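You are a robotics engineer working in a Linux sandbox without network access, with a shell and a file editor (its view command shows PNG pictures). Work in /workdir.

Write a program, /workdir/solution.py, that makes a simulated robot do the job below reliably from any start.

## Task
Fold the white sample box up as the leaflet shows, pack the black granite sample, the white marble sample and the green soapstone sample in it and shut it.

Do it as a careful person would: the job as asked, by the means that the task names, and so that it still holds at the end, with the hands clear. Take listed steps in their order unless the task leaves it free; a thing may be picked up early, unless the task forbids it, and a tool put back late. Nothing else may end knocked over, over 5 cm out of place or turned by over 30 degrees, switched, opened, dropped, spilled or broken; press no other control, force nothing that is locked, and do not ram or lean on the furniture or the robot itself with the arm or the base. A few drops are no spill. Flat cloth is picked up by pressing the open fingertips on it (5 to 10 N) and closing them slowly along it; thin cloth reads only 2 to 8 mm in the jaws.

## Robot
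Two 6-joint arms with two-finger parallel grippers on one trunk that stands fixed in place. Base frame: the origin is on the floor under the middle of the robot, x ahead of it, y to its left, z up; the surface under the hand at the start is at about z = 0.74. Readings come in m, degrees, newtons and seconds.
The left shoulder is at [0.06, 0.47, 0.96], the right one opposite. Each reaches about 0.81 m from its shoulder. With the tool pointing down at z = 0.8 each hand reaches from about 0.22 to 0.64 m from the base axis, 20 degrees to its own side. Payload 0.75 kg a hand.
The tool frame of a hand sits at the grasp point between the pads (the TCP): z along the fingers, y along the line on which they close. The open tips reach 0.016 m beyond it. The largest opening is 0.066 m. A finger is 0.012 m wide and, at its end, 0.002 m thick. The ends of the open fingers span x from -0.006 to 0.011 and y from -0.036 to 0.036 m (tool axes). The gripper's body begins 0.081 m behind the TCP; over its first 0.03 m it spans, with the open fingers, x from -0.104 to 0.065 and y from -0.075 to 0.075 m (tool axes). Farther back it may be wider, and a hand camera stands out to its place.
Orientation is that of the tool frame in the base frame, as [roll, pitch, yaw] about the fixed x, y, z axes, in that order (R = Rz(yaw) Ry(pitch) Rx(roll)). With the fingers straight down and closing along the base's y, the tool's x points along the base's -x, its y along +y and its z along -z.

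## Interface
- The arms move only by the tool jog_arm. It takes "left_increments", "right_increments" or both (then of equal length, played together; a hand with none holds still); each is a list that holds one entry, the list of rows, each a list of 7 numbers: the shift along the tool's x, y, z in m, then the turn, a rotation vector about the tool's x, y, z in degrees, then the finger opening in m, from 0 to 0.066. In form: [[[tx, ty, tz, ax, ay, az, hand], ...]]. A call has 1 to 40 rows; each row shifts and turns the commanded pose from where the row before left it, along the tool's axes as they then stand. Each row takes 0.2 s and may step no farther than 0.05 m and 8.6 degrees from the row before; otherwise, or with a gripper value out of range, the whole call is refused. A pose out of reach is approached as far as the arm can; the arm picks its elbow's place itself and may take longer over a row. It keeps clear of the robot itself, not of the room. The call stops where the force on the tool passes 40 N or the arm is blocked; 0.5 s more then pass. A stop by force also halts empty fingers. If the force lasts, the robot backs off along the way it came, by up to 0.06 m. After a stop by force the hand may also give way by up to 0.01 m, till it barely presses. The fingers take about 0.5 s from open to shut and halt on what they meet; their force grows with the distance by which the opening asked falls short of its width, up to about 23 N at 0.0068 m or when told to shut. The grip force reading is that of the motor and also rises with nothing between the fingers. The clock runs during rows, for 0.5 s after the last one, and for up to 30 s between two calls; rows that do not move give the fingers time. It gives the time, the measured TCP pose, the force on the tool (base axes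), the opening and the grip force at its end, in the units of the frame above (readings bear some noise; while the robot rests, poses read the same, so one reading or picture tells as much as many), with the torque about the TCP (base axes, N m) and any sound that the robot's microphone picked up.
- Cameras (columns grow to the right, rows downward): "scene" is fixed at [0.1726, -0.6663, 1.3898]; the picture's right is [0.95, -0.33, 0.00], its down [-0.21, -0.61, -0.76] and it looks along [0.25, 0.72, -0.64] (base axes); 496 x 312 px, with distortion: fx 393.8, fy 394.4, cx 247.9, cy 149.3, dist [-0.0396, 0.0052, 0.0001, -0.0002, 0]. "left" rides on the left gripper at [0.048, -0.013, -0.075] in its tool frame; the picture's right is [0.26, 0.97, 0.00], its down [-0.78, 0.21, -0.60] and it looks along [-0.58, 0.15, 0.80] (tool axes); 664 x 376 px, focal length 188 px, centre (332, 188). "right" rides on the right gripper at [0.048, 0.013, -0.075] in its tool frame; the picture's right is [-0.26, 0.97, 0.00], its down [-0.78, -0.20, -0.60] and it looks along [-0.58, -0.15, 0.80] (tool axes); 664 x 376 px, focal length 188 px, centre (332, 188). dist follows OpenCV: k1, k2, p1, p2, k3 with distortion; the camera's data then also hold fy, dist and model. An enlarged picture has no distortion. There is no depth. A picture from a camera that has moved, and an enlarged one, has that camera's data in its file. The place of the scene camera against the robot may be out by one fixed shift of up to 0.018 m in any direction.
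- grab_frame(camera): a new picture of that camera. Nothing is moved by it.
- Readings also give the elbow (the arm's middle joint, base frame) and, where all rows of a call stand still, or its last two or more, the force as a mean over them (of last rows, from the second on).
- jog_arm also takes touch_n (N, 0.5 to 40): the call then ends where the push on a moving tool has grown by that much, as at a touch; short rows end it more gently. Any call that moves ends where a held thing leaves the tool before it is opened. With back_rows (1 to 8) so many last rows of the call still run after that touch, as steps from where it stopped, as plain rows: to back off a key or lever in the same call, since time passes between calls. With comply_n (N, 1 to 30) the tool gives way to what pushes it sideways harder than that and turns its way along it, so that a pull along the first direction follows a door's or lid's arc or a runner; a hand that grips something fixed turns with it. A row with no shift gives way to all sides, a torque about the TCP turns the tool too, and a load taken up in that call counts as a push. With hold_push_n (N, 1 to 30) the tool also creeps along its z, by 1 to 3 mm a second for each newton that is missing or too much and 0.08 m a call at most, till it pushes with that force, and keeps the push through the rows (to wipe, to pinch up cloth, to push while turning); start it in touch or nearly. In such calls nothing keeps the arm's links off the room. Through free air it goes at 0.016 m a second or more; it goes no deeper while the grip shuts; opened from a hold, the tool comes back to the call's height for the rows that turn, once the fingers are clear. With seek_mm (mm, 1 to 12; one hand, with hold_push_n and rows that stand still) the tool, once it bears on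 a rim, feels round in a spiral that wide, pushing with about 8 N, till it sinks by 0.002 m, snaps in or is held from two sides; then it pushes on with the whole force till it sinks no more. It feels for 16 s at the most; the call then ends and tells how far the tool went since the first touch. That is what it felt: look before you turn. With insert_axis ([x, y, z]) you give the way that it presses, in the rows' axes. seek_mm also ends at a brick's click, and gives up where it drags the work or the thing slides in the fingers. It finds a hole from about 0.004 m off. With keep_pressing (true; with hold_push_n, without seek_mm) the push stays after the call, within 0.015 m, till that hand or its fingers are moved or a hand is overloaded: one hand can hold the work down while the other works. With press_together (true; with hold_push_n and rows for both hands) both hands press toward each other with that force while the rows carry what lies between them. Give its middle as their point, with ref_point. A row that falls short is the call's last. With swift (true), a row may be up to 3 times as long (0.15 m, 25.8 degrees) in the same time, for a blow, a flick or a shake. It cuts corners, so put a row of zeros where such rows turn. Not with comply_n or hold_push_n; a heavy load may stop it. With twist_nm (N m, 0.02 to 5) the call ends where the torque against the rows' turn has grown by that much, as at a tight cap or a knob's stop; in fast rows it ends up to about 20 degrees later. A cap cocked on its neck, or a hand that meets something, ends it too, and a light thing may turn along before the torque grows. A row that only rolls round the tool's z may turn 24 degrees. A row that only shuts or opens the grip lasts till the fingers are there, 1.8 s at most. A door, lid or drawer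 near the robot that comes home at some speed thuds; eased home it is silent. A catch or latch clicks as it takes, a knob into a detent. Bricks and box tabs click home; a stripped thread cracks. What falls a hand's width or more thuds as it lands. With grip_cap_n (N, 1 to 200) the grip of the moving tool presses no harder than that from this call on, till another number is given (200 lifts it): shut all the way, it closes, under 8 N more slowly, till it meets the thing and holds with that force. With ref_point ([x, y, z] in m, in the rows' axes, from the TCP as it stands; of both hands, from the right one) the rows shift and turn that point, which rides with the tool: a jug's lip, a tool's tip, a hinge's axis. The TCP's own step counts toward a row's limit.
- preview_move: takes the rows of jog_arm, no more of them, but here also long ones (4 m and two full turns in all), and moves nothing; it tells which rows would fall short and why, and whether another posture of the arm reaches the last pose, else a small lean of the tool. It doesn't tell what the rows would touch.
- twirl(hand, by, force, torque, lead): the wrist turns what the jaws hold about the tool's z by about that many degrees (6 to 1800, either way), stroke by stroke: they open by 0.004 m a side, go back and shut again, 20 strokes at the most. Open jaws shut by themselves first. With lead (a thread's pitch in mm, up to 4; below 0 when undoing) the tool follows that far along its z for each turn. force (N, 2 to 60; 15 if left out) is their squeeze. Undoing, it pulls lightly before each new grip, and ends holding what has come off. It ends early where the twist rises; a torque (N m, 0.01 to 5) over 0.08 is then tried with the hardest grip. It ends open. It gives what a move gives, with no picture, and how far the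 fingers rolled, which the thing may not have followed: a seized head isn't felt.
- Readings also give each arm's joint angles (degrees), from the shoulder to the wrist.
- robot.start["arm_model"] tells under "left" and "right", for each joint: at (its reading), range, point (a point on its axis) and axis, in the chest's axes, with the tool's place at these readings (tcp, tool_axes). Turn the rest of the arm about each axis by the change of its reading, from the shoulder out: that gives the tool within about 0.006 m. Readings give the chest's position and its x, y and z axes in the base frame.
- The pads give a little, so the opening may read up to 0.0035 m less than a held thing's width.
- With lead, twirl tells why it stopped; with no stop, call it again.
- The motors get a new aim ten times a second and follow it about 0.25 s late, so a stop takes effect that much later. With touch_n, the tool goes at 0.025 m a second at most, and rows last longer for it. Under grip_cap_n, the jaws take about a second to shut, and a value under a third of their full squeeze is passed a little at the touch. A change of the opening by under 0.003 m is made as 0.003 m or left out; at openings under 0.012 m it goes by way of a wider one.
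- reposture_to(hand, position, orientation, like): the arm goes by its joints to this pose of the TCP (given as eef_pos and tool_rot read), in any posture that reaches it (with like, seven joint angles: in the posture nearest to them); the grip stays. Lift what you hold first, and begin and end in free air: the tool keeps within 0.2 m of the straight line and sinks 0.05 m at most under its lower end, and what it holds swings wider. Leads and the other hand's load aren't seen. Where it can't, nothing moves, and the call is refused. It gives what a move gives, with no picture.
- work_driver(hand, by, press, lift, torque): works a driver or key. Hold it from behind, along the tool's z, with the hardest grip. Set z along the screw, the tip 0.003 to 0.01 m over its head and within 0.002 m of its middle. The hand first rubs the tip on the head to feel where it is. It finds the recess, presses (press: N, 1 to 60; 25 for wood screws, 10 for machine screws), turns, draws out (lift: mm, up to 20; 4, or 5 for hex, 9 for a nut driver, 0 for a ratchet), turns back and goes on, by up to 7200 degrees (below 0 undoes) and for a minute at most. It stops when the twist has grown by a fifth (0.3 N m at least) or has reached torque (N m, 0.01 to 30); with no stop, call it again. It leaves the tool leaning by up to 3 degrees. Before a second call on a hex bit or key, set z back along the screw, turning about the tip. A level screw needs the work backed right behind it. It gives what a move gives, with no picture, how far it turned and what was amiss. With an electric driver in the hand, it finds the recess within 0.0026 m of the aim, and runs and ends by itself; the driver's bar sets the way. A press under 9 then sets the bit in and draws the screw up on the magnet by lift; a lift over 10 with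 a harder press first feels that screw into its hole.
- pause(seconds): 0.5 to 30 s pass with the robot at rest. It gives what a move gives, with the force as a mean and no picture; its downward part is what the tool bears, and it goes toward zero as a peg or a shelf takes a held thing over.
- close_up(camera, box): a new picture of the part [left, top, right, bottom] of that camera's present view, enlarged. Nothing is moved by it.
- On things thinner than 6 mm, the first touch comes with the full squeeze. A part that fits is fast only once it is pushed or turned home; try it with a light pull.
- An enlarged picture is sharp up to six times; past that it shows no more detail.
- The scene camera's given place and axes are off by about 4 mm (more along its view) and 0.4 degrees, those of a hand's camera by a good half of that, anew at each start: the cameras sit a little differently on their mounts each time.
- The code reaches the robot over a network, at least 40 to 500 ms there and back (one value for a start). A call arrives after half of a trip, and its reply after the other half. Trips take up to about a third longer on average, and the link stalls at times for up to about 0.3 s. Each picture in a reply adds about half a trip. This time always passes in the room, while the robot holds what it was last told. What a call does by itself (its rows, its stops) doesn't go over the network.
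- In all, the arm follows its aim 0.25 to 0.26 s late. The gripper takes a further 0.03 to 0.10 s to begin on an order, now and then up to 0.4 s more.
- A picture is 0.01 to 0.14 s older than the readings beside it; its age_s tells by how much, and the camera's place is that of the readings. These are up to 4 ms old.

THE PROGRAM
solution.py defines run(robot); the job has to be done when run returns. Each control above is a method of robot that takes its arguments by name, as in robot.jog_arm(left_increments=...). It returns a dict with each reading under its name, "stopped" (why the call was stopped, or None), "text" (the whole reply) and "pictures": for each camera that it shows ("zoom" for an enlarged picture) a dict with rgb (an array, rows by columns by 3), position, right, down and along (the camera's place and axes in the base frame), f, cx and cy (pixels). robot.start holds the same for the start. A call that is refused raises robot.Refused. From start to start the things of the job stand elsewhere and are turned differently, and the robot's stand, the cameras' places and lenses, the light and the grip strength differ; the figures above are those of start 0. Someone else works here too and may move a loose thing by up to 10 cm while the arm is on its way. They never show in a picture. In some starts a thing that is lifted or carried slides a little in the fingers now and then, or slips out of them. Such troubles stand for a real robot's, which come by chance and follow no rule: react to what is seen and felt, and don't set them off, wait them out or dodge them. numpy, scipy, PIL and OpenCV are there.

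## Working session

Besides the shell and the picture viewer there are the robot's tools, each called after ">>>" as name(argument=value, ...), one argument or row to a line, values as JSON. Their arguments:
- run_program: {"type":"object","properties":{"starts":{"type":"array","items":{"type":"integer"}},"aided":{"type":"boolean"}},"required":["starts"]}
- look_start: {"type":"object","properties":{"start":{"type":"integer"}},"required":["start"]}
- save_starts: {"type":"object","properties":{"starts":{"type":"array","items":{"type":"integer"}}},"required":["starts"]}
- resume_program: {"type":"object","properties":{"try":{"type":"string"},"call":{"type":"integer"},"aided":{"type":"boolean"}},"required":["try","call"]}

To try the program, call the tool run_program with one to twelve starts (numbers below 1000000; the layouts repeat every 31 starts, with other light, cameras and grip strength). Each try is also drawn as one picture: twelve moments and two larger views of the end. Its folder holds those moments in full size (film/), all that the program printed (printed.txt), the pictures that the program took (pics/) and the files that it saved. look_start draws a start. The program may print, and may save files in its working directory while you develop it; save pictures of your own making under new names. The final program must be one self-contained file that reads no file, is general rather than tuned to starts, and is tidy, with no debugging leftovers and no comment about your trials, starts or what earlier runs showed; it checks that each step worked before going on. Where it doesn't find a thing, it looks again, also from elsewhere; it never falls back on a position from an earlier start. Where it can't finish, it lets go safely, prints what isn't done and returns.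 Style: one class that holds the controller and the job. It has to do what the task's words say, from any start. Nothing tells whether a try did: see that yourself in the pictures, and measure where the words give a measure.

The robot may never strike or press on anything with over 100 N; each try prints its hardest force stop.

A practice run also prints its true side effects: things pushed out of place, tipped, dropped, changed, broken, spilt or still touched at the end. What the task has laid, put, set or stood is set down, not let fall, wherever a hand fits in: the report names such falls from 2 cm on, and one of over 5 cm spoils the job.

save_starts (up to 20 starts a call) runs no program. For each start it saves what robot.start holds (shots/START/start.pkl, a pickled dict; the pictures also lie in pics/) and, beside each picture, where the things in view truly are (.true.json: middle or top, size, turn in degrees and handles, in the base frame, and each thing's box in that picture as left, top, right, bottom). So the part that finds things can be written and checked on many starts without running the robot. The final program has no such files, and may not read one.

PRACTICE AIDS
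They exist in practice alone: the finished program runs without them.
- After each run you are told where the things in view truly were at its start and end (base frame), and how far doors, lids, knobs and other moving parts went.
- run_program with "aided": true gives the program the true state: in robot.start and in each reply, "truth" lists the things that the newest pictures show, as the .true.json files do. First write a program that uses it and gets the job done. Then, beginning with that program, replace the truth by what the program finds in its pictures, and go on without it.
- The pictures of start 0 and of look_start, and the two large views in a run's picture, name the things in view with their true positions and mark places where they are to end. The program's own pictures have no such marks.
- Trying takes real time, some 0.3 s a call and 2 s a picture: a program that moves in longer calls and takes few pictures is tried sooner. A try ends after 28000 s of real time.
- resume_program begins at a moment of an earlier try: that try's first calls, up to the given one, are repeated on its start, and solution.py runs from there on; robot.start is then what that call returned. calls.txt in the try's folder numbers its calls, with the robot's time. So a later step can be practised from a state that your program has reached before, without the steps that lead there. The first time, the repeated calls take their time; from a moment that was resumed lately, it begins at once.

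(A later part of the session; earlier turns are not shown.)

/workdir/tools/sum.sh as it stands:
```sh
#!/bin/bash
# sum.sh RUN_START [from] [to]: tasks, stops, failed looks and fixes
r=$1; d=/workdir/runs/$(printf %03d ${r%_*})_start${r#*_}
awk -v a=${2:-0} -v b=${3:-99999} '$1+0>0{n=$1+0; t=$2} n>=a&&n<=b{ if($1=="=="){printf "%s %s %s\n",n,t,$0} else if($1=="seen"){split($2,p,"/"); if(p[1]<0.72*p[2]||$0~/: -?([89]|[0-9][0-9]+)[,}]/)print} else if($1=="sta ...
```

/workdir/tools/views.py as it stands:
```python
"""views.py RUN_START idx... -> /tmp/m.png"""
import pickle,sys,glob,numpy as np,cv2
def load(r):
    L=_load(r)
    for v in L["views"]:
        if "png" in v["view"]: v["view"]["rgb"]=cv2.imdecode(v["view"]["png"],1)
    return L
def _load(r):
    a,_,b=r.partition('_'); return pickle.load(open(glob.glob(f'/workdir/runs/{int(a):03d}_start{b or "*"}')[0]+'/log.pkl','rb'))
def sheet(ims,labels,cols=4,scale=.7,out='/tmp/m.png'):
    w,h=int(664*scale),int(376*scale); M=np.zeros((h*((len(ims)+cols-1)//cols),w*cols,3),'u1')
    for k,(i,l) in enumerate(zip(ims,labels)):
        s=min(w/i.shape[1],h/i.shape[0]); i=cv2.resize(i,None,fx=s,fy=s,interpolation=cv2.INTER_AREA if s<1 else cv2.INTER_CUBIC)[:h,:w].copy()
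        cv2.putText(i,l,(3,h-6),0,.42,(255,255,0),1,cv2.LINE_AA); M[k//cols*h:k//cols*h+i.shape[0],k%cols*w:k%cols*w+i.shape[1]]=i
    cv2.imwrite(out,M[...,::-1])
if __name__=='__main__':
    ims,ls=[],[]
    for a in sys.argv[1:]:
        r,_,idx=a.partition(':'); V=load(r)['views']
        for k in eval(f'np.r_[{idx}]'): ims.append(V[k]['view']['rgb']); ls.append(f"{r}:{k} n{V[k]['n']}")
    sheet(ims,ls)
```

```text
truly, at the start (base frame, m): white sample box middle [0.368, 0.106, 0.741], turned 146.0 degrees; black granite sample middle [0.489, 0.392, 0.749], turned 154.0 degrees; white sample box inside top [0.367, 0.104, 0.743], turned 146.0 degrees; white marble sample middle [0.349, 0.346, 0.749], turned -96.0 degrees; green soapstone sample middle [0.317, -0.328, 0.749], turned 23.0 degrees; white sample box back wall middle [0.314, 0.028, 0.741], turned to -0.0 degrees (shut 90.0, open 0.0); white sample box left back ear middle [0.425, -0.047, 0.741], turned to 0.0 degrees (shut 90.0, open 0.0); white sample box lid middle [0.264, -0.045, 0.741], turned to -0.0 degrees (shut 90.0, open 0.0); white sample box left lid wing middle [0.365, -0.118, 0.741], turned to 0.0 degrees (shut 90.0, open 0.0); white sample box left side middle [0.478, 0.03, 0.741], turned to 0.0 degrees (shut 90.0, open 0.0); white sample box inner wall middle [0.45, 0.226, 0.741], turned to -0.0 degrees (shut 90.0, open 0.0); white sample box lid flap middle [0.216, -0.115, 0.741], turned to 0.0 degrees (shut 90.0, open 0.0); white sample box right front ear middle [0.312, 0.261, 0.741], turned to -0.0 degrees (shut 90.0, open 0.0); white sample box wall top middle [0.436, 0.205, 0.741], turned to -0.0 degrees (shut 90.0, open 0.0); white sample box right back ear middle [0.204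, 0.104, 0.741], turned to 0.0 degrees (shut 90.0, open 0.0); white sample box front wall middle [0.421, 0.184, 0.741], turned to -0.0 degrees (shut 90.0, open 0.0)
truly, at the end (base frame, m): white sample box middle [0.462, 0.182, 0.741], turned -166.0 degrees; black granite sample middle [0.461, 0.181, 0.752], turned -164.0 degrees; white sample box inside top [0.462, 0.18, 0.743], turned -166.0 degrees; white marble sample middle [0.521, 0.201, 0.752], turned -165.0 degrees; green soapstone sample middle [0.404, 0.165, 0.752], turned 14.0 degrees; white sample box wall top middle [0.445, 0.248, 0.786], turned to 94.8 degrees (shut 90.0, open 0.0); white sample box front wall middle [0.444, 0.251, 0.764], turned to 89.4 degrees (shut 90.0, open 0.0); white sample box inner wall middle [0.446, 0.245, 0.764], turned to 84.2 degrees (shut 90.0, open 0.0); white sample box right side middle [0.354, 0.155, 0.764], turned to 91.7 degrees (shut 90.0, open 0.0); white sample box right lid wing middle [0.376, 0.094, 0.839], turned to 99.9 degrees (shut 90.0, open 0.0); white sample box lid flap middle [0.481, 0.104, 0.913], turned to -78.8 degrees (shut 90.0, open 0.0); white sample box lid middle [0.481, 0.103, 0.841], turned to 53.6 degrees (shut 90.0, open 0.0); white sample box right back ear middle [0.395, 0.097, 0.763], turned to 94.0 degrees (shut 90.0, open 0.0); white sample box left lid wing middle [0.578, 0.144, 0.839], turned to 99.4 degrees (shut 90.0, open 0.0); white sample box left side middle [0.569, 0.209, 0.764], turned to 91.7 degrees (shut 90.0, open 0.0); white sample box back wall middle [0.482, 0.099, 0.759], turned to 51.9 degrees (shut 90.0, open 0.0)
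truly, parts that move: white sample box back wall turns from 90 (shut) to 0 (open) degrees: -0 at the start, -0.2 to 90.7 on the way, 51.9 at the end; white sample box left back ear turns from 90 (shut) to 0 (open) degrees: 0 at the start, -77.8 to 172 on the way, 118.1 at the end; white sample box lid turns from 90 (shut) to 0 (open) degrees: -0 at the start, -1.6 to 90.3 on the way, 53.6 at the end; white sample box left lid wing turns from 90 (shut) to 0 (open) degrees: 0 at the start, 0 to 172 on the way, 99.4 at the end; white sample box left side turns from 90 (shut) to 0 (open) degrees: 0 at the start, 0 to 160.6 on the way, 91.7 at the end; white sample box inner wall turns from 90 (shut) to 0 (open) degrees: -0 at the start, -0 to 110.9 on the way, 84.2 at the end; white sample box lid flap turns from 90 (shut) to 0 (open) degrees: 0 at the start, -140 to 85.3 on the way, -78.8 at the end; white sample box right front ear turns from 90 (shut) to 0 (open) degrees: -0 at the start, -42.7 to 169.4 on the way, 89.6 at the end
Not done: shut the lid (failed to shut the lid).

start 194: the program ran to its end; ended at 1095 s after 485 calls; force stops 0; side effects: none; picture: runs/067_start194/film.png
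truly, at the start (base frame, m): white sample box middle [0.346, 0.047, 0.741], turned -168.0 degrees; black granite sample middle [0.344, 0.432, 0.749], turned 77.0 degrees; white sample box inside top [0.346, 0.045, 0.743], turned -168.0 degrees; white marble sample middle [0.45, 0.277, 0.749], turned 104.0 degrees; green soapstone sample middle [0.393, -0.403, 0.749], turned 17.0 degrees; white sample box lid middle [0.384, -0.132, 0.741], turned to -0.0 degrees (shut 90.0, open 0.0); white sample box back wall middle [0.365, -0.045, 0.741], turned to -0.0 degrees (shut 90.0, open 0.0); white sample box lid flap middle [0.402, -0.215, 0.741], turned to 0.0 degrees (shut 90.0, open 0.0); white sample box left lid wing middle [0.506, -0.109, 0.741], turned to 0.0 degrees (shut 90.0, open 0.0); white sample box right lid wing middle [0.263, -0.161, 0.741], turned to 0.0 degrees (shut 90.0, open 0.0); white sample box left back ear middle [0.496, -0.016, 0.741], turned to 0.0 degrees (shut 90.0, open 0.0); white sample box right back ear middle [0.234, -0.073, 0.741], turned to 0.0 degrees (shut 90.0, open 0.0); white sample box left side middle [0.477, 0.075, 0.741], turned to 0.0 degrees (shut 90.0, open 0.0); white sample box inner wall middle [0.315, 0.189, 0.741], turned to 0.0 degrees (shut 90.0, open 0.0); white sample box wall top middle [0.32, 0.164, 0.741], turned to -0.0 degrees (shut 90.0, open 0.0); white sample box front wall middle [0.326, 0.139, 0.741], turned to -0.0 degrees (shut 90.0, open 0.0)
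truly, at the end (base frame, m): white sample box inside top [0.404, 0.002, 0.743], turned -178.0 degrees; white sample box wall top middle [0.402, 0.072, 0.787], turned to 89.6 degrees (shut 90.0, open 0.0); white sample box front wall middle [0.402, 0.075, 0.764], turned to 89.3 degrees (shut 90.0, open 0.0); white sample box inner wall middle [0.402, 0.068, 0.765], turned to 89.5 degrees (shut 90.0, open 0.0); white sample box back wall middle [0.407, -0.069, 0.764], turned to 88.2 degrees (shut 90.0, open 0.0); white sample box lid flap middle [0.402, 0.064, 0.762], turned to 85.1 degrees (shut 90.0, open 0.0); white sample box lid middle [0.405, -0.003, 0.783], turned to 94.6 degrees (shut 90.0, open 0.0); white sample box right side middle [0.293, 0.0, 0.764], turned to 89.6 degrees (shut 90.0, open 0.0); white sample box left side middle [0.516, 0.007, 0.764], turned to 89.6 degrees (shut 90.0, open 0.0)
truly, parts that move: white sample box lid turns from 90 (shut) to 0 (open) degrees: -0 at the start, -1.5 to 94.6 on the way, 94.6 at the end; white sample box back wall turns from 90 (shut) to 0 (open) degrees: -0 at the start, -0.2 to 90.6 on the way, 88.2 at the end; white sample box lid flap turns from 90 (shut) to 0 (open) degrees: 0 at the start, 0 to 110.7 on the way, 85.1 at the end; white sample box left lid wing turns from 90 (shut) to 0 (open) degrees: 0 at the start, 0 to 172 on the way, 99.5 at the end; white sample box right lid wing turns from 90 (shut) to 0 (open) degrees: 0 at the start, 0 to 172 on the way, 99 at the end; white sample box left back ear turns from 90 (shut) to 0 (open) degrees: 0 at the start, -76.8 to 172 on the way, 89.4 at the end; white sample box right back ear turns from 90 (shut) to 0 (open) degrees: 0 at the start, -78.1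 to 172 on the way, 89.4 at the end; white sample box left side turns from 90 (shut) to 0 (open) degrees: 0 at the start, 0 to 160.3 on the way, 89.6 at the end
The box is folded, packed and shut.

start 196: the program ran to its end; ended at 1216 s after 495 calls; force stops 1, the hardest at 40 N; side effects: none; picture: runs/067_start196/film.png
truly, at the start (base frame, m): white sample box middle [0.314, 0.192, 0.741], turned -156.0 degrees; black granite sample middle [0.49, 0.372, 0.749], turned -78.0 degrees; white sample box inside top [0.315, 0.19, 0.743], turned -156.0 degrees; white marble sample middle [0.284, 0.488, 0.749], turned 171.0 degrees; green soapstone sample middle [0.428, -0.228, 0.749], turned -144.0 degrees; white sample box right lid wing middle [0.278, -0.029, 0.741], turned to 0.0 degrees (shut 90.0, open 0.0); white sample box right back ear middle [0.231, 0.051, 0.741], turned to 0.0 degrees (shut 90.0, open 0.0); white sample box lid middle [0.39, 0.025, 0.741], turned to -0.0 degrees (shut 90.0, open 0.0); white sample box back wall middle [0.353, 0.106, 0.741], turned to -0.0 degrees (shut 90.0, open 0.0); white sample box lid flap middle [0.425, -0.052, 0.741], turned to 0.0 degrees (shut 90.0, open 0.0); white sample box right side middle [0.192, 0.136, 0.741], turned to 0.0 degrees (shut 90.0, open 0.0); white sample box left lid wing middle [0.504, 0.074, 0.741], turned to 0.0 degrees (shut 90.0, open 0.0); white sample box left back ear middle [0.475, 0.162, 0.741], turned to 0.0 degrees (shut 90.0, open 0.0); white sample box left front ear middle [0.396, 0.335, 0.741], turned to -0.0 degrees (shut 90.0, open 0.0); white sample box front wall middle [0.275, 0.277, 0.741], turned to -0.0 degrees (shut 90.0, open 0.0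); white sample box left side middle [0.436, 0.247, 0.741], turned to 0.0 degrees (shut 90.0, open 0.0)
truly, at the end (base frame, m): white sample box inside top [0.322, 0.095, 0.743], turned -152.0 degrees; white sample box wall top middle [0.288, 0.157, 0.786], turned to 93.1 degrees (shut 90.0, open 0.0); white sample box front wall middle [0.287, 0.16, 0.764], turned to 89.4 degrees (shut 90.0, open 0.0); white sample box inner wall middle [0.29, 0.154, 0.764], turned to 86.0 degrees (shut 90.0, open 0.0); white sample box lid flap middle [0.292, 0.15, 0.766], turned to 86.2 degrees (shut 90.0, open 0.0); white sample box left side middle [0.419, 0.15, 0.764], turned to 89.6 degrees (shut 90.0, open 0.0); white sample box lid middle [0.324, 0.091, 0.786], turned to 93.4 degrees (shut 90.0, open 0.0); white sample box right lid wing middle [0.231, 0.043, 0.769], turned to 99.8 degrees (shut 90.0, open 0.0); white sample box back wall middle [0.355, 0.033, 0.764], turned to 87.3 degrees (shut 90.0, open 0.0); white sample box right side middle [0.223, 0.044, 0.764], turned to 89.6 degrees (shut 90.0, open 0.0); leaflet middle [0.715, 0.193, 0.873], turned -105.0 degrees
truly, parts that move: white sample box right lid wing turns from 90 (shut) to 0 (open) degrees: 0 at the start, 0 to 172 on the way, 99.8 at the end; white sample box right back ear turns from 90 (shut) to 0 (open) degrees: 0 at the start, -40.1 to 172 on the way, 89.7 at the end; white sample box lid turns from 90 (shut) to 0 (open) degrees: -0 at the start, -1.8 to 93.4 on the way, 93.4 at the end; white sample box back wall turns from 90 (shut) to 0 (open) degrees: -0 at the start, -0.5 to 90.7 on the way, 87.3 at the end; white sample box lid flap turns from 90 (shut) to 0 (open) degrees: 0 at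 the start, 0 to 128.7 on the way, 86.2 at the end; white sample box right side turns from 90 (shut) to 0 (open) degrees: 0 at the start, 0 to 149.4 on the way, 89.6 at the end; white sample box left lid wing turns from 90 (shut) to 0 (open) degrees: 0 at the start, 0 to 172 on the way, 100 at the end; white sample box left back ear turns from 90 (shut) to 0 (open) degrees: 0 at the start, -78.9 to 172 on the way, 89.7 at the end
The box is folded, packed and shut.

start 213: the program ran to its end; ended at 1186 s after 502 calls; force stops 1, the hardest at 40 N; side effects: none; picture: runs/067_start213/film.png
truly, at the start (base frame, m): white sample box middle [0.442, 0.13, 0.741], turned 173.0 degrees; black granite sample middle [0.345, 0.429, 0.749], turned -80.0 degrees; white sample box inside top [0.442, 0.128, 0.743], turned 173.0 degrees; white marble sample middle [0.473, 0.453, 0.749], turned -103.0 degrees; green soapstone sample middle [0.317, -0.305, 0.749], turned -23.0 degrees; white sample box right back ear middle [0.298, 0.052, 0.741], turned to 0.0 degrees (shut 90.0, open 0.0); white sample box right lid wing middle [0.298, -0.041, 0.741], turned to 0.0 degrees (shut 90.0, open 0.0); white sample box right side middle [0.309, 0.145, 0.741], turned to 0.0 degrees (shut 90.0, open 0.0); white sample box back wall middle [0.431, 0.036, 0.741], turned to -0.0 degrees (shut 90.0, open 0.0); white sample box lid middle [0.421, -0.052, 0.741], turned to -0.0 degrees (shut 90.0, open 0.0); white sample box lid flap middle [0.411, -0.136, 0.741], turned to 0.0 degrees (shut 90.0, open 0.0); white sample box right front ear middle [0.32, 0.241, 0.741], turned to -0.0 degrees (shut 90.0, open 0.0); white sample box front wall middle [0.453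, 0.223, 0.741], turned to -0.0 degrees (shut 90.0, open 0.0); white sample box left lid wing middle [0.544, -0.07, 0.741], turned to 0.0 degrees (shut 90.0, open 0.0); white sample box inner wall middle [0.459, 0.274, 0.741], turned to 0.0 degrees (shut 90.0, open 0.0); white sample box left back ear middle [0.564, 0.021, 0.741], turned to 0.0 degrees (shut 90.0, open 0.0)
truly, at the end (base frame, m): white sample box inside top [0.407, 0.044, 0.743], turned -173.0 degrees; white sample box wall top middle [0.399, 0.113, 0.787], turned to 89.0 degrees (shut 90.0, open 0.0); white sample box front wall middle [0.398, 0.117, 0.764], turned to 89.3 degrees (shut 90.0, open 0.0); white sample box lid flap middle [0.4, 0.105, 0.765], turned to 85.7 degrees (shut 90.0, open 0.0); white sample box lid middle [0.408, 0.038, 0.785], turned to 94.0 degrees (shut 90.0, open 0.0); white sample box right side middle [0.296, 0.032, 0.764], turned to 89.6 degrees (shut 90.0, open 0.0); white sample box back wall middle [0.416, -0.027, 0.764], turned to 87.4 degrees (shut 90.0, open 0.0); white sample box left lid wing middle [0.511, 0.053, 0.768], turned to 99.9 degrees (shut 90.0, open 0.0); white sample box left side middle [0.518, 0.059, 0.764], turned to 89.6 degrees (shut 90.0, open 0.0)
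truly, parts that move: white sample box right back ear turns from 90 (shut) to 0 (open) degrees: 0 at the start, -39.8 to 172 on the way, 89.7 at the end; white sample box right lid wing turns from 90 (shut) to 0 (open) degrees: 0 at the start, 0 to 172 on the way, 98.9 at the end; white sample box right side turns from 90 (shut) to 0 (open) degrees: 0 at the start, 0 to 149.1 on the way, 89.6 at the end; white sample box back wall turns from 90 (shut) to 0 (open) degrees: -0 at the start, -0.6 to 90.7 on the way, 87.4 at the end; white sample box lid turns from 90 (shut) to 0 (open) degrees: -0 at the start, -1.4 to 94.3 on the way, 94 at the end; white sample box lid flap turns from 90 (shut) to 0 (open) degrees: 0 at the start, 0 to 132.7 on the way, 85.7 at the end; white sample box right front ear turns from 90 (shut) to 0 (open) degrees: -0 at the start, -39.8 to 163.5 on the way, 89.6 at the end; white sample box front wall turns from 90 (shut) to 0 (open) degrees: -0 at the start, -0.1 to 90.7 on the way, 89.3 at the end
The box is folded, packed and shut.

start 214: the program ran to its end; ended at 1167 s after 478 calls; force stops 0; side effects: none; picture: runs/067_start214/film.png
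truly, at the start (base frame, m): white sample box middle [0.41, 0.052, 0.741], turned 164.0 degrees; black granite sample middle [0.392, 0.321, 0.749], turned -93.0 degrees; white sample box inside top [0.41, 0.051, 0.743], turned 164.0 degrees; white marble sample middle [0.498, 0.381, 0.749], turned -33.0 degrees; green soapstone sample middle [0.378, -0.281, 0.749], turned 163.0 degrees; white sample box lid middle [0.359, -0.124, 0.741], turned to -0.0 degrees (shut 90.0, open 0.0); white sample box back wall middle [0.384, -0.038, 0.741], turned to -0.0 degrees (shut 90.0, open 0.0); white sample box right lid wing middle [0.239, -0.092, 0.741], turned to 0.0 degrees (shut 90.0, open 0.0); white sample box right back ear middle [0.256, 0.0, 0.741], turned to 0.0 degrees (shut 90.0, open 0.0); white sample box lid flap middle [0.335, -0.205, 0.741], turned to 0.0 degrees (shut 90.0, open 0.0); white sample box left lid wing middle [0.477, -0.161, 0.741], turned to 0.0 degrees (shut 90.0, open 0.0); white sample box left back ear middle [0.513, -0.075, 0.741], turned to 0.0 degrees (shut 90.0, open 0.0); white sample box right side middle [0.282, 0.09, 0.741], turned to 0.0 degrees (shut 90.0, open 0.0); white sample box left side middle [0.539, 0.015, 0.741], turned to 0.0 degrees (shut 90.0, open 0.0); white sample box right front ear middle [0.309, 0.183, 0.741], turned to -0.0 degrees (shut 90.0, open 0.0); white sample box front wall middle [0.437, 0.143, 0.741], turned to -0.0 degrees (shut 90.0, open 0.0)
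truly, at the end (base frame, m): white sample box inside top [0.441, 0.049, 0.743], turned -159.0 degrees; white sample box wall top middle [0.416, 0.114, 0.787], turned to 90.0 degrees (shut 90.0, open 0.0); white sample box front wall middle [0.415, 0.117, 0.764], turned to 89.3 degrees (shut 90.0, open 0.0); white sample box inner wall middle [0.417, 0.111, 0.764], turned to 89.1 degrees (shut 90.0, open 0.0); white sample box lid flap middle [0.419, 0.107, 0.762], turned to 84.2 degrees (shut 90.0, open 0.0); white sample box right back ear middle [0.383, -0.044, 0.764], turned to 89.4 degrees (shut 90.0, open 0.0); white sample box lid middle [0.443, 0.044, 0.783], turned to 95.4 degrees (shut 90.0, open 0.0); white sample box right side middle [0.336, 0.011, 0.764], turned to 89.7 degrees (shut 90.0, open 0.0); white sample box right lid wing middle [0.344, 0.009, 0.766], turned to 99.2 degrees (shut 90.0, open 0.0); white sample box left side middle [0.545, 0.089, 0.764], turned to 89.7 degrees (shut 90.0, open 0.0); white sample box back wall middle [0.466, -0.018, 0.764], turned to 87.4 degrees (shut 90.0, open 0.0)
truly, parts that move: white sample box lid turns from 90 (shut) to 0 (open) degrees: -0 at the start, -1.7 to 95.4 on the way, 95.4 at the end; white sample box back wall turns from 90 (shut) to 0 (open) degrees: -0 at the start, -0.2 to 90.7 on the way, 87.4 at the end; white sample box right lid wing turns from 90 (shut) to 0 (open) degrees: 0 at the start, 0 to 172 on the way, 99.2 at the end; white sample box right back ear turns from 90 (shut) to 0 (open) degrees: 0 at the start, -78.5 to 172 on the way, 89.4 at the end; white sample box lid flap turns from 90 (shut) to 0 (open) degrees: 0 at the start, 0 to 109.8 on the way, 84.2 at the end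; white sample box left lid wing turns from 90 (shut) to 0 (open) degrees: 0 at the start, 0 to 172 on the way, 99.7 at the end; white sample box left back ear turns from 90 (shut) to 0 (open) degrees: 0 at the start, -77.2 to 172 on the way, 89.4 at the end; white sample box right side turns from 90 (shut) to 0 (open) degrees: 0 at the start, 0 to 160.8 on the way, 89.7 at the end
The box is folded, packed and shut.

start 215: the program ran to its end; ended at 1114 s after 463 calls; force stops 1, the hardest at 46 N; side effects: none; picture: runs/067_start215/film.png
truly, at the start (base frame, m): white sample box middle [0.468, 0.083, 0.741], turned 179.0 degrees; black granite sample middle [0.573, 0.327, 0.749], turned -72.0 degrees; white sample box inside top [0.468, 0.081, 0.743], turned 179.0 degrees; white marble sample middle [0.449, 0.303, 0.749], turned -132.0 degrees; green soapstone sample middle [0.413, -0.293, 0.749], turned -92.0 degrees; white sample box right front ear middle [0.336, 0.182, 0.741], turned to -0.0 degrees (shut 90.0, open 0.0); white sample box right lid wing middle [0.341, -0.101, 0.741], turned to 0.0 degrees (shut 90.0, open 0.0); white sample box right back ear middle [0.332, -0.008, 0.741], turned to 0.0 degrees (shut 90.0, open 0.0); white sample box wall top middle [0.47, 0.203, 0.741], turned to -0.0 degrees (shut 90.0, open 0.0); white sample box front wall middle [0.47, 0.177, 0.741], turned to -0.0 degrees (shut 90.0, open 0.0); white sample box inner wall middle [0.471, 0.228, 0.741], turned to 0.0 degrees (shut 90.0, open 0.0); white sample box right side middle [0.334, 0.085, 0.741], turned to 0.0 degrees (shut 90.0, open 0.0); white sample box lid middle [0.464, -0.1, 0.741], turned to -0.0 degrees (shut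 90.0, open 0.0); white sample box back wall middle [0.466, -0.011, 0.741], turned to -0.0 degrees (shut 90.0, open 0.0); white sample box lid flap middle [0.463, -0.185, 0.741], turned to 0.0 degrees (shut 90.0, open 0.0); white sample box left front ear middle [0.604, 0.177, 0.741], turned to -0.0 degrees (shut 90.0, open 0.0)
truly, at the end (base frame, m): white sample box middle [0.413, 0.079, 0.741], turned 180.0 degrees; white sample box inside top [0.413, 0.077, 0.743], turned 180.0 degrees; white sample box wall top middle [0.413, 0.147, 0.787], turned to 89.6 degrees (shut 90.0, open 0.0); white sample box front wall middle [0.413, 0.151, 0.764], turned to 89.3 degrees (shut 90.0, open 0.0); white sample box lid flap middle [0.413, 0.139, 0.767], turned to 86.6 degrees (shut 90.0, open 0.0); white sample box right side middle [0.301, 0.08, 0.764], turned to 89.7 degrees (shut 90.0, open 0.0); white sample box lid middle [0.413, 0.072, 0.786], turned to 92.9 degrees (shut 90.0, open 0.0); white sample box left side middle [0.525, 0.078, 0.764], turned to 89.6 degrees (shut 90.0, open 0.0); white sample box back wall middle [0.412, 0.006, 0.764], turned to 87.4 degrees (shut 90.0, open 0.0)
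truly, parts that move: white sample box right front ear turns from 90 (shut) to 0 (open) degrees: -0 at the start, -78.8 to 172 on the way, 89.6 at the end; white sample box right lid wing turns from 90 (shut) to 0 (open) degrees: 0 at the start, 0 to 172 on the way, 100 at the end; white sample box right back ear turns from 90 (shut) to 0 (open) degrees: 0 at the start, -78.8 to 172 on the way, 90.8 at the end; white sample box wall top turns from 90 (shut) to 0 (open) degrees: -0 at the start, -0.5 to 96.5 on the way, 89.6 at the end; white sample box front wall turns from 90 (shut) to 0 (open) degrees: -0 at the start, -0.1 to 92.3 on the way, 89.3 at the end; white sample box inner wall turns from 90 (shut) to 0 (open) degrees: 0 at the start, -0.1 to 101.9 on the way, 89.5 at the end; white sample box right side turns from 90 (shut) to 0 (open) degrees: 0 at the start, 0 to 160.9 on the way, 89.7 at the end; white sample box lid turns from 90 (shut) to 0 (open) degrees: -0 at the start, -1.6 to 93 on the way, 92.9 at the end
The box is folded, packed and shut.
```

```bash
cd /workdir; grep -n "fetch" runs/067_start*/log.txt | cut -c1-120; echo; bash tools/sum.sh 67_193; echo; cat tools/w.sh; sed -n 100,217p src/25_find.py
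```

```text
 stone err [3. 2. 0.] -4
 stone err [0.5 5. 0. ] -1
 stone err [-16. 8. 0.] -1
 stone err [-5. 3. 0.] -3
 stone err [-6. 4. 0.] 1
 stone err [-6. 2. 0.] 3
14 t33 sideL 0; 44 t95 == place the box 0;
 station [359.8 109.9 145.1] [400. 100. 145.] 1.61 1.75
56 t123 sideR 0;
81 hook L tip 72,-0,20 miss 4,-0,9 F 2,-0,5 g20.5 sideR=149.9 front earR=-42.7 back earR=-42.7 !! left force at 40 N
90 t187 == place the box 0; 91 t189 front earR 0; 105 t238 front earL 0; 120 t275 back earL 0; 134 t304 back earR 0;
 station [401.5 103.8 145.2] [460. 100. 166.] -8.52 0.59
159 t367 inner 0; 188 t426 == tuck the inner wall down 0;
 station [460.7 98.1 165.6] [420. 50. 159.] 2.00 2.71
233 nudge L tip -21,-66,6 miss -1,1,1 F -5,3,26 g8.8 top=79.5 inner=101.0 !! heard: click, click
242 t543 == click the tabs home 0;
 seen 162/163 v34 [-7.2 4.4 0.5] {top: -8, inner: 8}
249 t560 back earL 0;
 seen 44/44 v35 [-5.4 5.6 0.6] {top: -8, inner: 8}
 seen 151/155 v36 [-4.6 3.5 0.1] {top: -8, inner: 8}
261 t593 back earR 0;
 seen 45/45 v37 [-3.4 3.3 -0.1] {top: -8, inner: 8}
 seen 102/107 v38 [-5.1 3.9 0.2] {top: -8, inner: 8}
275 t628 == place the box 0;
 station [428.9 54.9 160.2] [460. 50. 159.] 4.91 5.69
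 seen 23/32 v39 [-6.4 5.3 0.4] {top: -8, inner: 8}
 seen 113/115 v40 [-6.3 4.1 0.4] {top: -8, inner: 8}
288 t664 wingL 0;
 seen 57/59 v41 [-5.6 2.8 0.4] {inner: 8}
 seen 64/69 v42 [-5.5 2.9 0.3] {inner: 8}
 seen 104/108 v43 [-6.6 3.8 0.3] {top: -8, inner: 8}
319 t733 wingR 0;
 station [456.4 48.8 159.3] [460. 50. 173.] -8.00 0.74
 seen 20/28 v44 [-9.7 5.7 0.7] {top: -8, inner: 8}
 seen 169/174 v45 [-5.7 4.2 0.1] {top: -8, inner: 8}
 seen 65/65 v46 [-5.3 4.7 0.1] {top: -8, inner: 8}
 seen 60/61 v47 [-4.5 4. -0.2] {top: -8, inner: 8}
 seen 119/121 v48 [-2.1 2.8 -0. ] {top: -8, inner: 8}
365 t842 flap 0;
 seen 53/53 v49 [-2.7 2.6 -0. ] {top: -8, inner: 8}
 seen 36/37 v50 [-3.8 3. 0.5] {top: -8, inner: 8}
 seen 125/132 v51 [-0.5 0. 0.1] {top: -8, inner: 8, flap: 3}
390 t895 == place the box 0;
 station [457.5 57. 177.1] [400. 50. 180.] 4.90 4.94
 seen 22/32 v52 [-1.6 0.5 0.3] {top: -8, inner: 8}
 seen 138/148 v53 [-1.6 0.8 0.4] {top: -8, inner: 8}
404 t935 == pack the black granite sample 0;
 seen 0/0 v54 [-1.6 0.8 0.4] {top: -8, inner: 8}
 stone err [-7. 3. 0.] 0
 seen 45/45 v55 [-4.3 1.3 0.5] {top: -8, inner: 8}
421 t971 == pack the white marble sample 0;
 seen 0/0 v56 [-4.3 1.3 0.5] {top: -8, inner: 8}
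 stone err [-6.5 2.5 0. ] 0
 seen 76/80 v57 [-4.4 5.1 0.2] {top: -8, inner: 8}
434 t996 == pack the green soapstone sample 0;
 seen 0/0 v58 [-4.4 5.1 0.2] {top: -8, inner: 8}
 stone err [-2. 3.5 0. ] 0
 seen 79/82 v59 [-3.6 5.8 0.6] {top: -8, inner: 8}
448 t1023 == lift the lid 0;
 seen 73/73 v60 [-3.5 3.1 0.5] {top: -8, inner: 8}
 seen 156/168 v61 [-4.5 3.6 0.5] {top: -8, inner: 8}
462 t1052 == shut the lid 0;
 seen 0/9 v62 [-4.5 3.6 0.5] {top: -8, inner: 8}
 seen 45/45 v63 [-4.6 3. 0.4] {top: -8, inner: 8}
 seen 139/157 v64 [-4.6 4.1 -0.3] {top: -8, inner: 8, lid: 45, flap: 82}
 seen 24/45 v65 [-4.3 8.2 -0.7] {top: -8, inner: 8, back: -22, lid: 36, flap: -8}
 seen 59/128 v65 [-2.8 19.3 -0.9] {top: -8, inner: 8, back: -27, lid: 34, flap: -15, back earR: -100, wingR: -71, back earL: -99, wingL: -74}
 seen 23/43 v65 [-9. 27.7 -0.3] {top: -8, inner: 8, back: -28, lid: 34, flap: -8}
 seen 57/123 v65 [-5.2 28.6 -0.4] {top: -8, inner: 8, back: -27, lid: 33, flap: -15, back earR: -101, wingR: -73, back earL: -101, wingL: -76}
 seen 33/50 v66 [-4.2 6.4 -0.2] {top: -8, inner: 8, back: -31, lid: 45, flap: 7}
 seen 61/123 v66 [-3.1 12.1 0.2] {top: -8, inner: 8, back: -35, lid: 46, flap: 7, wingR: -18, back earL: -160, wingL: -86}
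 seen 31/51 v66 [-4.8 24.9 0.1] {top: -8, inner: 8, back: -38, lid: 44, flap: 15}
 seen 47/97 v66 [-4.9 29.4 0.2] {top: -8, inner: 8, back: -39, lid: 42, flap: 15, wingR: -15, back earL: -158, wingL: -86}
 seen 101/126 v67 [-4.8 4.6 -0.3] {top: -8, inner: 8, back: -40, lid: 45, flap: -12}
505 t1158 == shut the lid 1;
 seen 0/3 v68 [-4.8 4.6 -0.3] {top: -8, inner: 8, back: -40, lid: 45, flap: -12}
512 swing_lid R tip -22,22,68 miss -22,13,25 F -6,-5,-2 g0.4 back=84.4 lid=72.6 flap=13.2 wingL=95.9 box 423,65,184 !! right force at 40 N
 seen 140/149 v69 [-6.5 2.5 -0.5] {top: -8, inner: 8, flap: -14, wingR: 3}
 seen 36/49 v70 [-3.8 3.1 0.2] {top: -8, inner: 8, flap: -13, wingR: 3}
 seen 37/49 v70 [-3.7 3.1 0.2] {top: -8, inner: 8, flap: -13, wingR: 3}
 seen 37/49 v70 [-3.4 2.9 0.1] {top: -8, inner: 8, flap: -13, wingR: 3}
 seen 37/49 v70 [-3.4 2.9 0.1] {top: -8, inner: 8, flap: -13, wingR: 3}
 seen 57/59 v71 [-4.7 5. -0. ] {top: -8, inner: 8, flap: -12, wingR: 3}
526 t1204 == shut the lid 2;
 seen 2/3 v72 [-4. 4.1 -0.1] {top: -8, inner: 8, flap: -11, wingR: 3}
 seen 21/25 v73 [-21.9 -22.5 -0.4] {top: -8, inner: 8, back: 14, lid: 10, flap: 19, back earR: -34, wingR: 6, back earL: -40, wingL: 7}
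 seen 136/178 v74 [-6.9 0.6 -0.5] {top: -8, inner: 8, back: 27, lid: -41, flap: 53}
560 t1268 == shut the lid 3;
 seen 9/21 v75 [-6. -1.2 -1. ] {top: -8, inner: 8, back: 26, lid: -40, flap: 53}
 seen 11/27 v76 [-19.5 -28.3 -2.6] {top: -8, inner: 8, back: 22, lid: 6, flap: 162, back earR: -28, wingR: -8, back earL: -28, wingL: -7}
575 go L tip -27,-41,140 miss -2,20,61 F 4,-5,4 g46.1 flap=-132.5 back earR=115.8 wingR=112.8 back earL=116.0 wingL=112.7 !! left force at 47 N
 seen 98/118 v77 [ -7.4 -14.6 -1. ] {top: -8, inner: 8, lid: -44, flap: 97, back earR: -5, wingR: -3, wingL: -3}
582 t1313 == shut the lid 4;
 seen 19/21 v78 [ -9.9 -18.2 -2.4] {top: -12, inner: 12, back: 32, lid: -44, flap: 97, back earR: -5, wingR: -3, wingL: -3}
 seen 18/24 v79 [-18. -31.1 -2.4] {top: -12, inner: 12, back: 23, lid: 5, flap: 96, back earR: -26, wingR: -6, back earL: -26, wingL: -5}
596 go L tip -3,-43,141 miss -3,16,44 F 4,-2,2 g45.5 wingR=105.9 wingL=105.8 !! left force at 50 N
 seen 22/114 v80 [ -2.2 -64.4 -7.1] {top: -12, inner: 12, back: 36, lid: -35, flap: 99, back earR: -5, wingR: -4}
 seen 28/126 v80 [ -1.1 -62.3 -6.4] {top: -12, inner: 12, back: 35, lid: -35, flap: 98, back earR: -5, wingL: 12}
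 seen 92/115 v80 [ -9.5 -13. -1.1] {top: -12, inner: 12, back: 31, lid: -45, flap: 95, back earR: -5, wingR: -3}
604 t1360 == shut the lid 5;
 seen 4/23 v81 [-10. -12.4 0.2] {top: -13, inner: 13, back: 31, lid: -45, flap: 96, back earR: -5, wingR: -3, wingL: -3}
 seen 27/66 v82 [ -9.1 -12.8 -3.7] {top: -12, inner: 12, back: 30, lid: -44, flap: 95, back earR: -5, wingR: -3, back earL: -5}
 seen 56/126 v82 [-10.5 -15.1 -0.9] {top: -12, inner: 12, back: 31, lid: 45, flap: 94, back earR: -4, wingR: -100, back earL: -5, wingL: -83}
 seen 41/74 v83 [-19.5 -15.8 -5.4] {top: -12, inner: 12, back: 32, lid: -45, flap: 94, back earR: -5, wingR: -3, wingL: -3}
 seen 69/80 v83 [-16.7 -13.6 -1.1] {top: -12, inner: 12, back: 30, lid: -46, flap: 198, back earR: -25, wingR: 7, wingL: -25}
 seen 6/12 v84 [-19. -12.1 -1. ] {top: -13, inner: 13, back: 30, lid: -47, flap: 197, back earR: -26, wingR: 7, wingL: -25}
 seen 5/9 v85 [-24. -35.4 -1.5] {top: -13, inner: 13, back: 22, lid: 5, flap: 255, back earR: -50, back earL: -47, wingL: -30}
629 go L tip -4,-42,143 miss -4,9,50 F 2,-3,5 g45.4 flap=-117.8 back earR=117.9 back earL=118.1 wingL=106.9 !! left force at 51 N
 seen 76/161 v86 [-12.3 -28.8 -2.1] {top: -13, inner: 13, lid: -10, flap: 147, back earR: -22, wingR: 7, wingL: -25}
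 seen 108/157 v86 [-16. -14.6 -2.1] {top: -13, inner: 13, lid: -3, flap: 148, back earR: 3, wingR: -29, wingL: -24}
 seen 73/126 v86 [-14.9 5.4 -1.6] {top: -13, inner: 13, lid: -11, flap: 148, back earR: -24, wingR: 7, wingL: -25}
 seen 76/126 v86 [-15. 5.7 -1.6] {top: -13, inner: 13, lid: -11, flap: 148, back earR: -24, wingR: 7, wingL: -24}
 seen 41/101 v87 [-11.9 -25.7 -2.1] {top: -13, inner: 13, back: 29, lid: -47, flap: 175, back earR: -26, wingL: -26}
 seen 52/100 v87 [-10.9 -28.7 -1.9] {top: -13, inner: 13, back: -51, lid: 21, flap: 135, back earR: -31, wingL: -28}
 seen 37/66 v87 [-12.8 0.2 -1.4] {top: -13, inner: 13, back: 24, lid: -54, flap: 152, back earR: -25, wingL: -25}
 seen 54/94 v87 [-10.5 -8. -1.1] {top: -13, inner: 13, back: -10, lid: -44, flap: 178, back earR: -27, wingL: -24}
 seen 56/70 v88 [-9.7 -5.3 -1.1] {top: -13, inner: 13, back: 5, lid: 48, flap: 142, back earR: -25, wingL: -24}
END {front: 89.4, top: 94.8, inner: 84.2, back: 51.9, lid: 53.6, flap: -78.8, sideR: 91.7, back earR: 94.0, wingR: 99.9, sideL: 91.7, wingL: 99.4} cpu 128

#!/bin/bash
# w.sh RUN_START from to [regex]: compact call lines
r=$1; d=/workdir/runs/$(printf %03d ${r%_*})_start${r#*_}
awk -v a=$2 -v b=$3 '$1+0>0{n=$1+0} n>=a&&n<=b' $d/log.txt | grep -E "${4:-^[0-9]}" | grep -vE "^MARK|worth|^[0-9]+ t[0-9]+ *$" | sed -E "s/^([0-9]+) t[0-9]+ [a-zA-Z_<>]+:[0-9]+ /\1 /; s/ \(the readings.*//; s/; the commanded.*//; s/front ear/fe/g; s/back ear/be/g; s/stopped in row//; s/False False//; s/  */ /g; s/'//g" | cut -c1-${W:-150}
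        return (view["card"] * ~unknown * area).astype("f4"), camera

    def search_box(self, view, outcomes=({},), places=None):
        """The place of the box and the angles of its loose folds that explain a picture best.

        outcomes give the loose folds with the angles that they may be expected at; places are where the box may be.
        """
        evidence, camera = self.card_evidence(view)
        known = self.state[BOX_AT:BOX_AT + 3]
        spread = np.maximum(np.sqrt(np.diag(self.cov)[BOX_AT:BOX_AT + 3]), (4 * MM, 4 * MM, 1.5 * DEG))

        def score(place, folds):
            change = np.r_[(place - known) / spread, [(folds[name] - expected[name]) / 10 for name in folds]]
            return self.support(evidence, self.draw_box(view, camera, place, folds)) - 25 * np.log1p(change ** 2).sum()

        def settle_place(start, size=0.004, halvings=2):
            return climb(lambda place: score(place, folds), start, size * np.array([1, 1, 5]), halvings)

        found = []
        for expected in outcomes:
            place, folds = known, dict(expected)
            if places is not None:
                likely = sorted(places, key=lambda start: -score(start, folds))[:8]
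                place = max((settle_place(start, 0.024, 3) for start in likely), key=lambda fit: fit[1])[0]
            for step, reach in ((3, 240), (3, 30), (1.5, 6)):
                place = settle_place(place)[0]
                for name in expected:
                    low, high = FOLD_RANGE[KIND[name]]
                    angles = np.arange(max(low, folds[name] - reach), min(high, folds[name] + reach), step)
                    folds[name] = max([folds[name], *angles], key=lambda angle: score(place, {**folds, name: angle}))
            found.append((*settle_place(place), folds))
        place, _, folds = max(found, key=lambda fit: fit[1] + BENEFIT * (fit is found[0]))
        return place, folds

    def search_leaflet(self, views):
        """The pose of the leaflet, a sheet that leans back: paper inside its lower edges, wood outside."""
        slope, half = frame(turn(EX * LEAFLET_SLOPE)), LEAFLET[0] / 2
        probes = []
        for inset, sign in itertools.product((0.005, 0.015, 0.03), (1, -1)):
            foot = np.linspace((-half, sign * inset, 0), (half, sign * inset, 0), 20)
            flank = np.linspace((half - sign * inset, 0.01, 0), (half - sign * inset, 0.12, 0), 6)
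            flanks = carry(slope, np.r_[flank, flank * (-1, 1, 1)])
            points = np.vstack([carry(slope, foot) if sign > 0 else foot, flanks])
            probes += [(*point, sign) for point in points]
        probes, looks = np.array(probes), []
        for view in views:
            camera = self.camera(view)[0]
            known = view["robot"] | (cv2.dilate(self.draw_box(view, camera), np.ones((5, 5), "u1")) > 0)
            looks.append((view, camera, (cv2.medianBlur(view["card"], 5) * ~known).astype("f4")))

        def score(spots, yaw):
            points = carry(flat_frame(0, 0, yaw), probes[:, :3]) + np.c_[spots, np.zeros(len(spots))][:, None]
            return sum(sample(evidence, self.project(view, camera, points)[0], cv2.BORDER_CONSTANT) @ probes[:, 3]
                       for view, camera, evidence in looks)

        spots, yaws = np.mgrid[0.48:0.85:0.01, -0.25:0.45:0.01].reshape(2, -1).T, np.arange(-120, -59, 3) * DEG
        k, j = np.unravel_index(np.argmax([score(spots, yaw) for yaw in yaws]), (len(yaws), len(spots)))
        place = climb(lambda p: score(p[None, :2], p[2])[0], np.r_[spots[j], yaws[k]], (0.004, 0.004, DEG), 1)[0]
        return flat_frame(*place) @ slope

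    def search_stone(self, view, name, near=None, reach=0.0):
        """The pose of a stone in a picture, or None. It is sought on the bare table, or within reach of near."""
        camera = self.camera(view)[0]
        over_card = cv2.dilate(self.draw_box(view, camera), np.ones((7, 7), "u1")) > 0
        free = ~(view["robot"] | self.cover(view, self.stone_solids(name) + [self.leaflet_solid(self.leaflet)], 1))
        against_card = {"white": "veined", "black": "sooty"}.get(name, name)
        colour = (np.where(over_card, view[against_card], view[name]) * free).astype("f4")
        shape = np.where(over_card, colour, view["not_wood"] * free).astype("f4")
        grid = np.mgrid[0.16:0.84:0.004, -0.66:0.66:0.004, TABLE + 0.012:1:1].transpose(1, 2, 3, 0)[:, :, 0]
        pixels, depth = self.project(view, camera, grid)
        plan = sample(colour, pixels, cv2.BORDER_CONSTANT) * (depth > 0)
        blob = uniform_filter(plan, 11) - uniform_filter(plan, 31).clip(-0.3)
        allowed = (grid[..., 0] > BODY_FRONT + 0.03) & (np.abs(grid[..., 1]) < TABLE_END - 0.04)
        allowed &= (self.leaflet_distance(grid) > 0.02) & (depth > 0)
        if near is None:
            allowed &= uniform_filter(sample(over_card.astype("f4"), pixels), 9) < 0.1
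        else:
            allowed &= np.linalg.norm(grid[..., :2] - near[:2], axis=-1) < reach
        for _ in range(3 if near is None else 1):
            spot = grid.reshape(-1, 3)[np.argmax(np.where(allowed, blob, -9))]
            pose = self.fit_stone(view, name, spot, colour, shape, free)
            if pose is not None:
                return pose
            allowed &= np.linalg.norm(grid - spot, axis=-1) > 0.07
        return None

    def fit_stone(self, view, name, spot, colour, shape, free):
        """Fits a stone's outline to the evidence about a spot. Returns its pose, if it is a stone that lies there."""
        camera, on_card = self.camera(view)[0], self.on_card(spot)
        height = TABLE + STONE[2] / 2 + CARD * on_card

        def solid(place, grown=0.0):
            half = STONE / 2 + grown * (EX + EY)
            return carry(flat_frame(*place, height), cuboid(-half, half))

        def score(place):
            return self.support(shape, self.cover(view, [solid(place)], camera=camera))

        fits = [climb(score, (*spot[:2], yaw * DEG), (0.008, 0.008, 16 * DEG), 4) for yaw in (0, 60, 120)]
        place = max(fits, key=lambda fit: fit[1])[0]
        inside = self.cover(view, [solid(place)], camera=camera)
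        around = self.cover(view, [solid(place, 0.015)], camera=camera) & ~inside
        area = cv2.contourArea(cv2.convexHull(self.project(view, camera, solid(place))[0].astype("f4"))) + 1
        filled, shown = self.support(colour, inside) / area, np.count_nonzero(inside & free) / area
        ringed = self.support(shape, around) / (np.count_nonzero(around) + 1)
        strayed = np.linalg.norm(place[:2] - spot[:2])
        log("   stone", name, place / (MM, MM, DEG), "filled %.2f shown %.2f ring %.2f" % (filled, shown, ringed))
        fits = filled > 0.05 and shown > 0.6 and strayed < 0.04
        if on_card:
            fits &= ringed < (-0.1 if name == "white" else -0.4)
        else:
            fits &= ringed < (-0.35 if filled > 0.8 else -0.55) and score(place) > 0.3 * area
        return flat_frame(*place, height) if fits else None

    def on_card(self, point):
        """Whether a point of the room lies over a panel of the blank that is flat on the table."""
        return any(pose[2, 2] > 0.9 and self.outside_by(name, carry(np.linalg.inv(pose), point)[:2]) < 0
                   for name, pose in self.panel_poses().items())
```

```bash
cd /workdir; python3 - <<'E'
import pickle,cv2,numpy as np,sys
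sys.path.insert(0,'tools')
from views import load,sheet
L=load('67_182')
idx=[k for k,v in enumerate(L['views']) if v['view']['hand']=='right']
print(len(L['views']),[(k,L['views'][k]['n']) for k in idx if k<20 or k>len(L['views'])-10])
ks=[k for k in idx if 5<k<14][:3]+[k for k in idx if k>len(L['views'])-9][:3]
sheet([L['views'][k]['view']['rgb'] for k in ks],[str(k) for k in ks],2,1.0)
E
```

```text
59 [(0, 3), (4, 11), (5, 13), (6, 15), (7, 17), (8, 19), (10, 23), (13, 32), (14, 48), (15, 58), (16, 62), (17, 70), (50, 326), (51, 335), (52, 338), (53, 340), (54, 342), (56, 346)]
```

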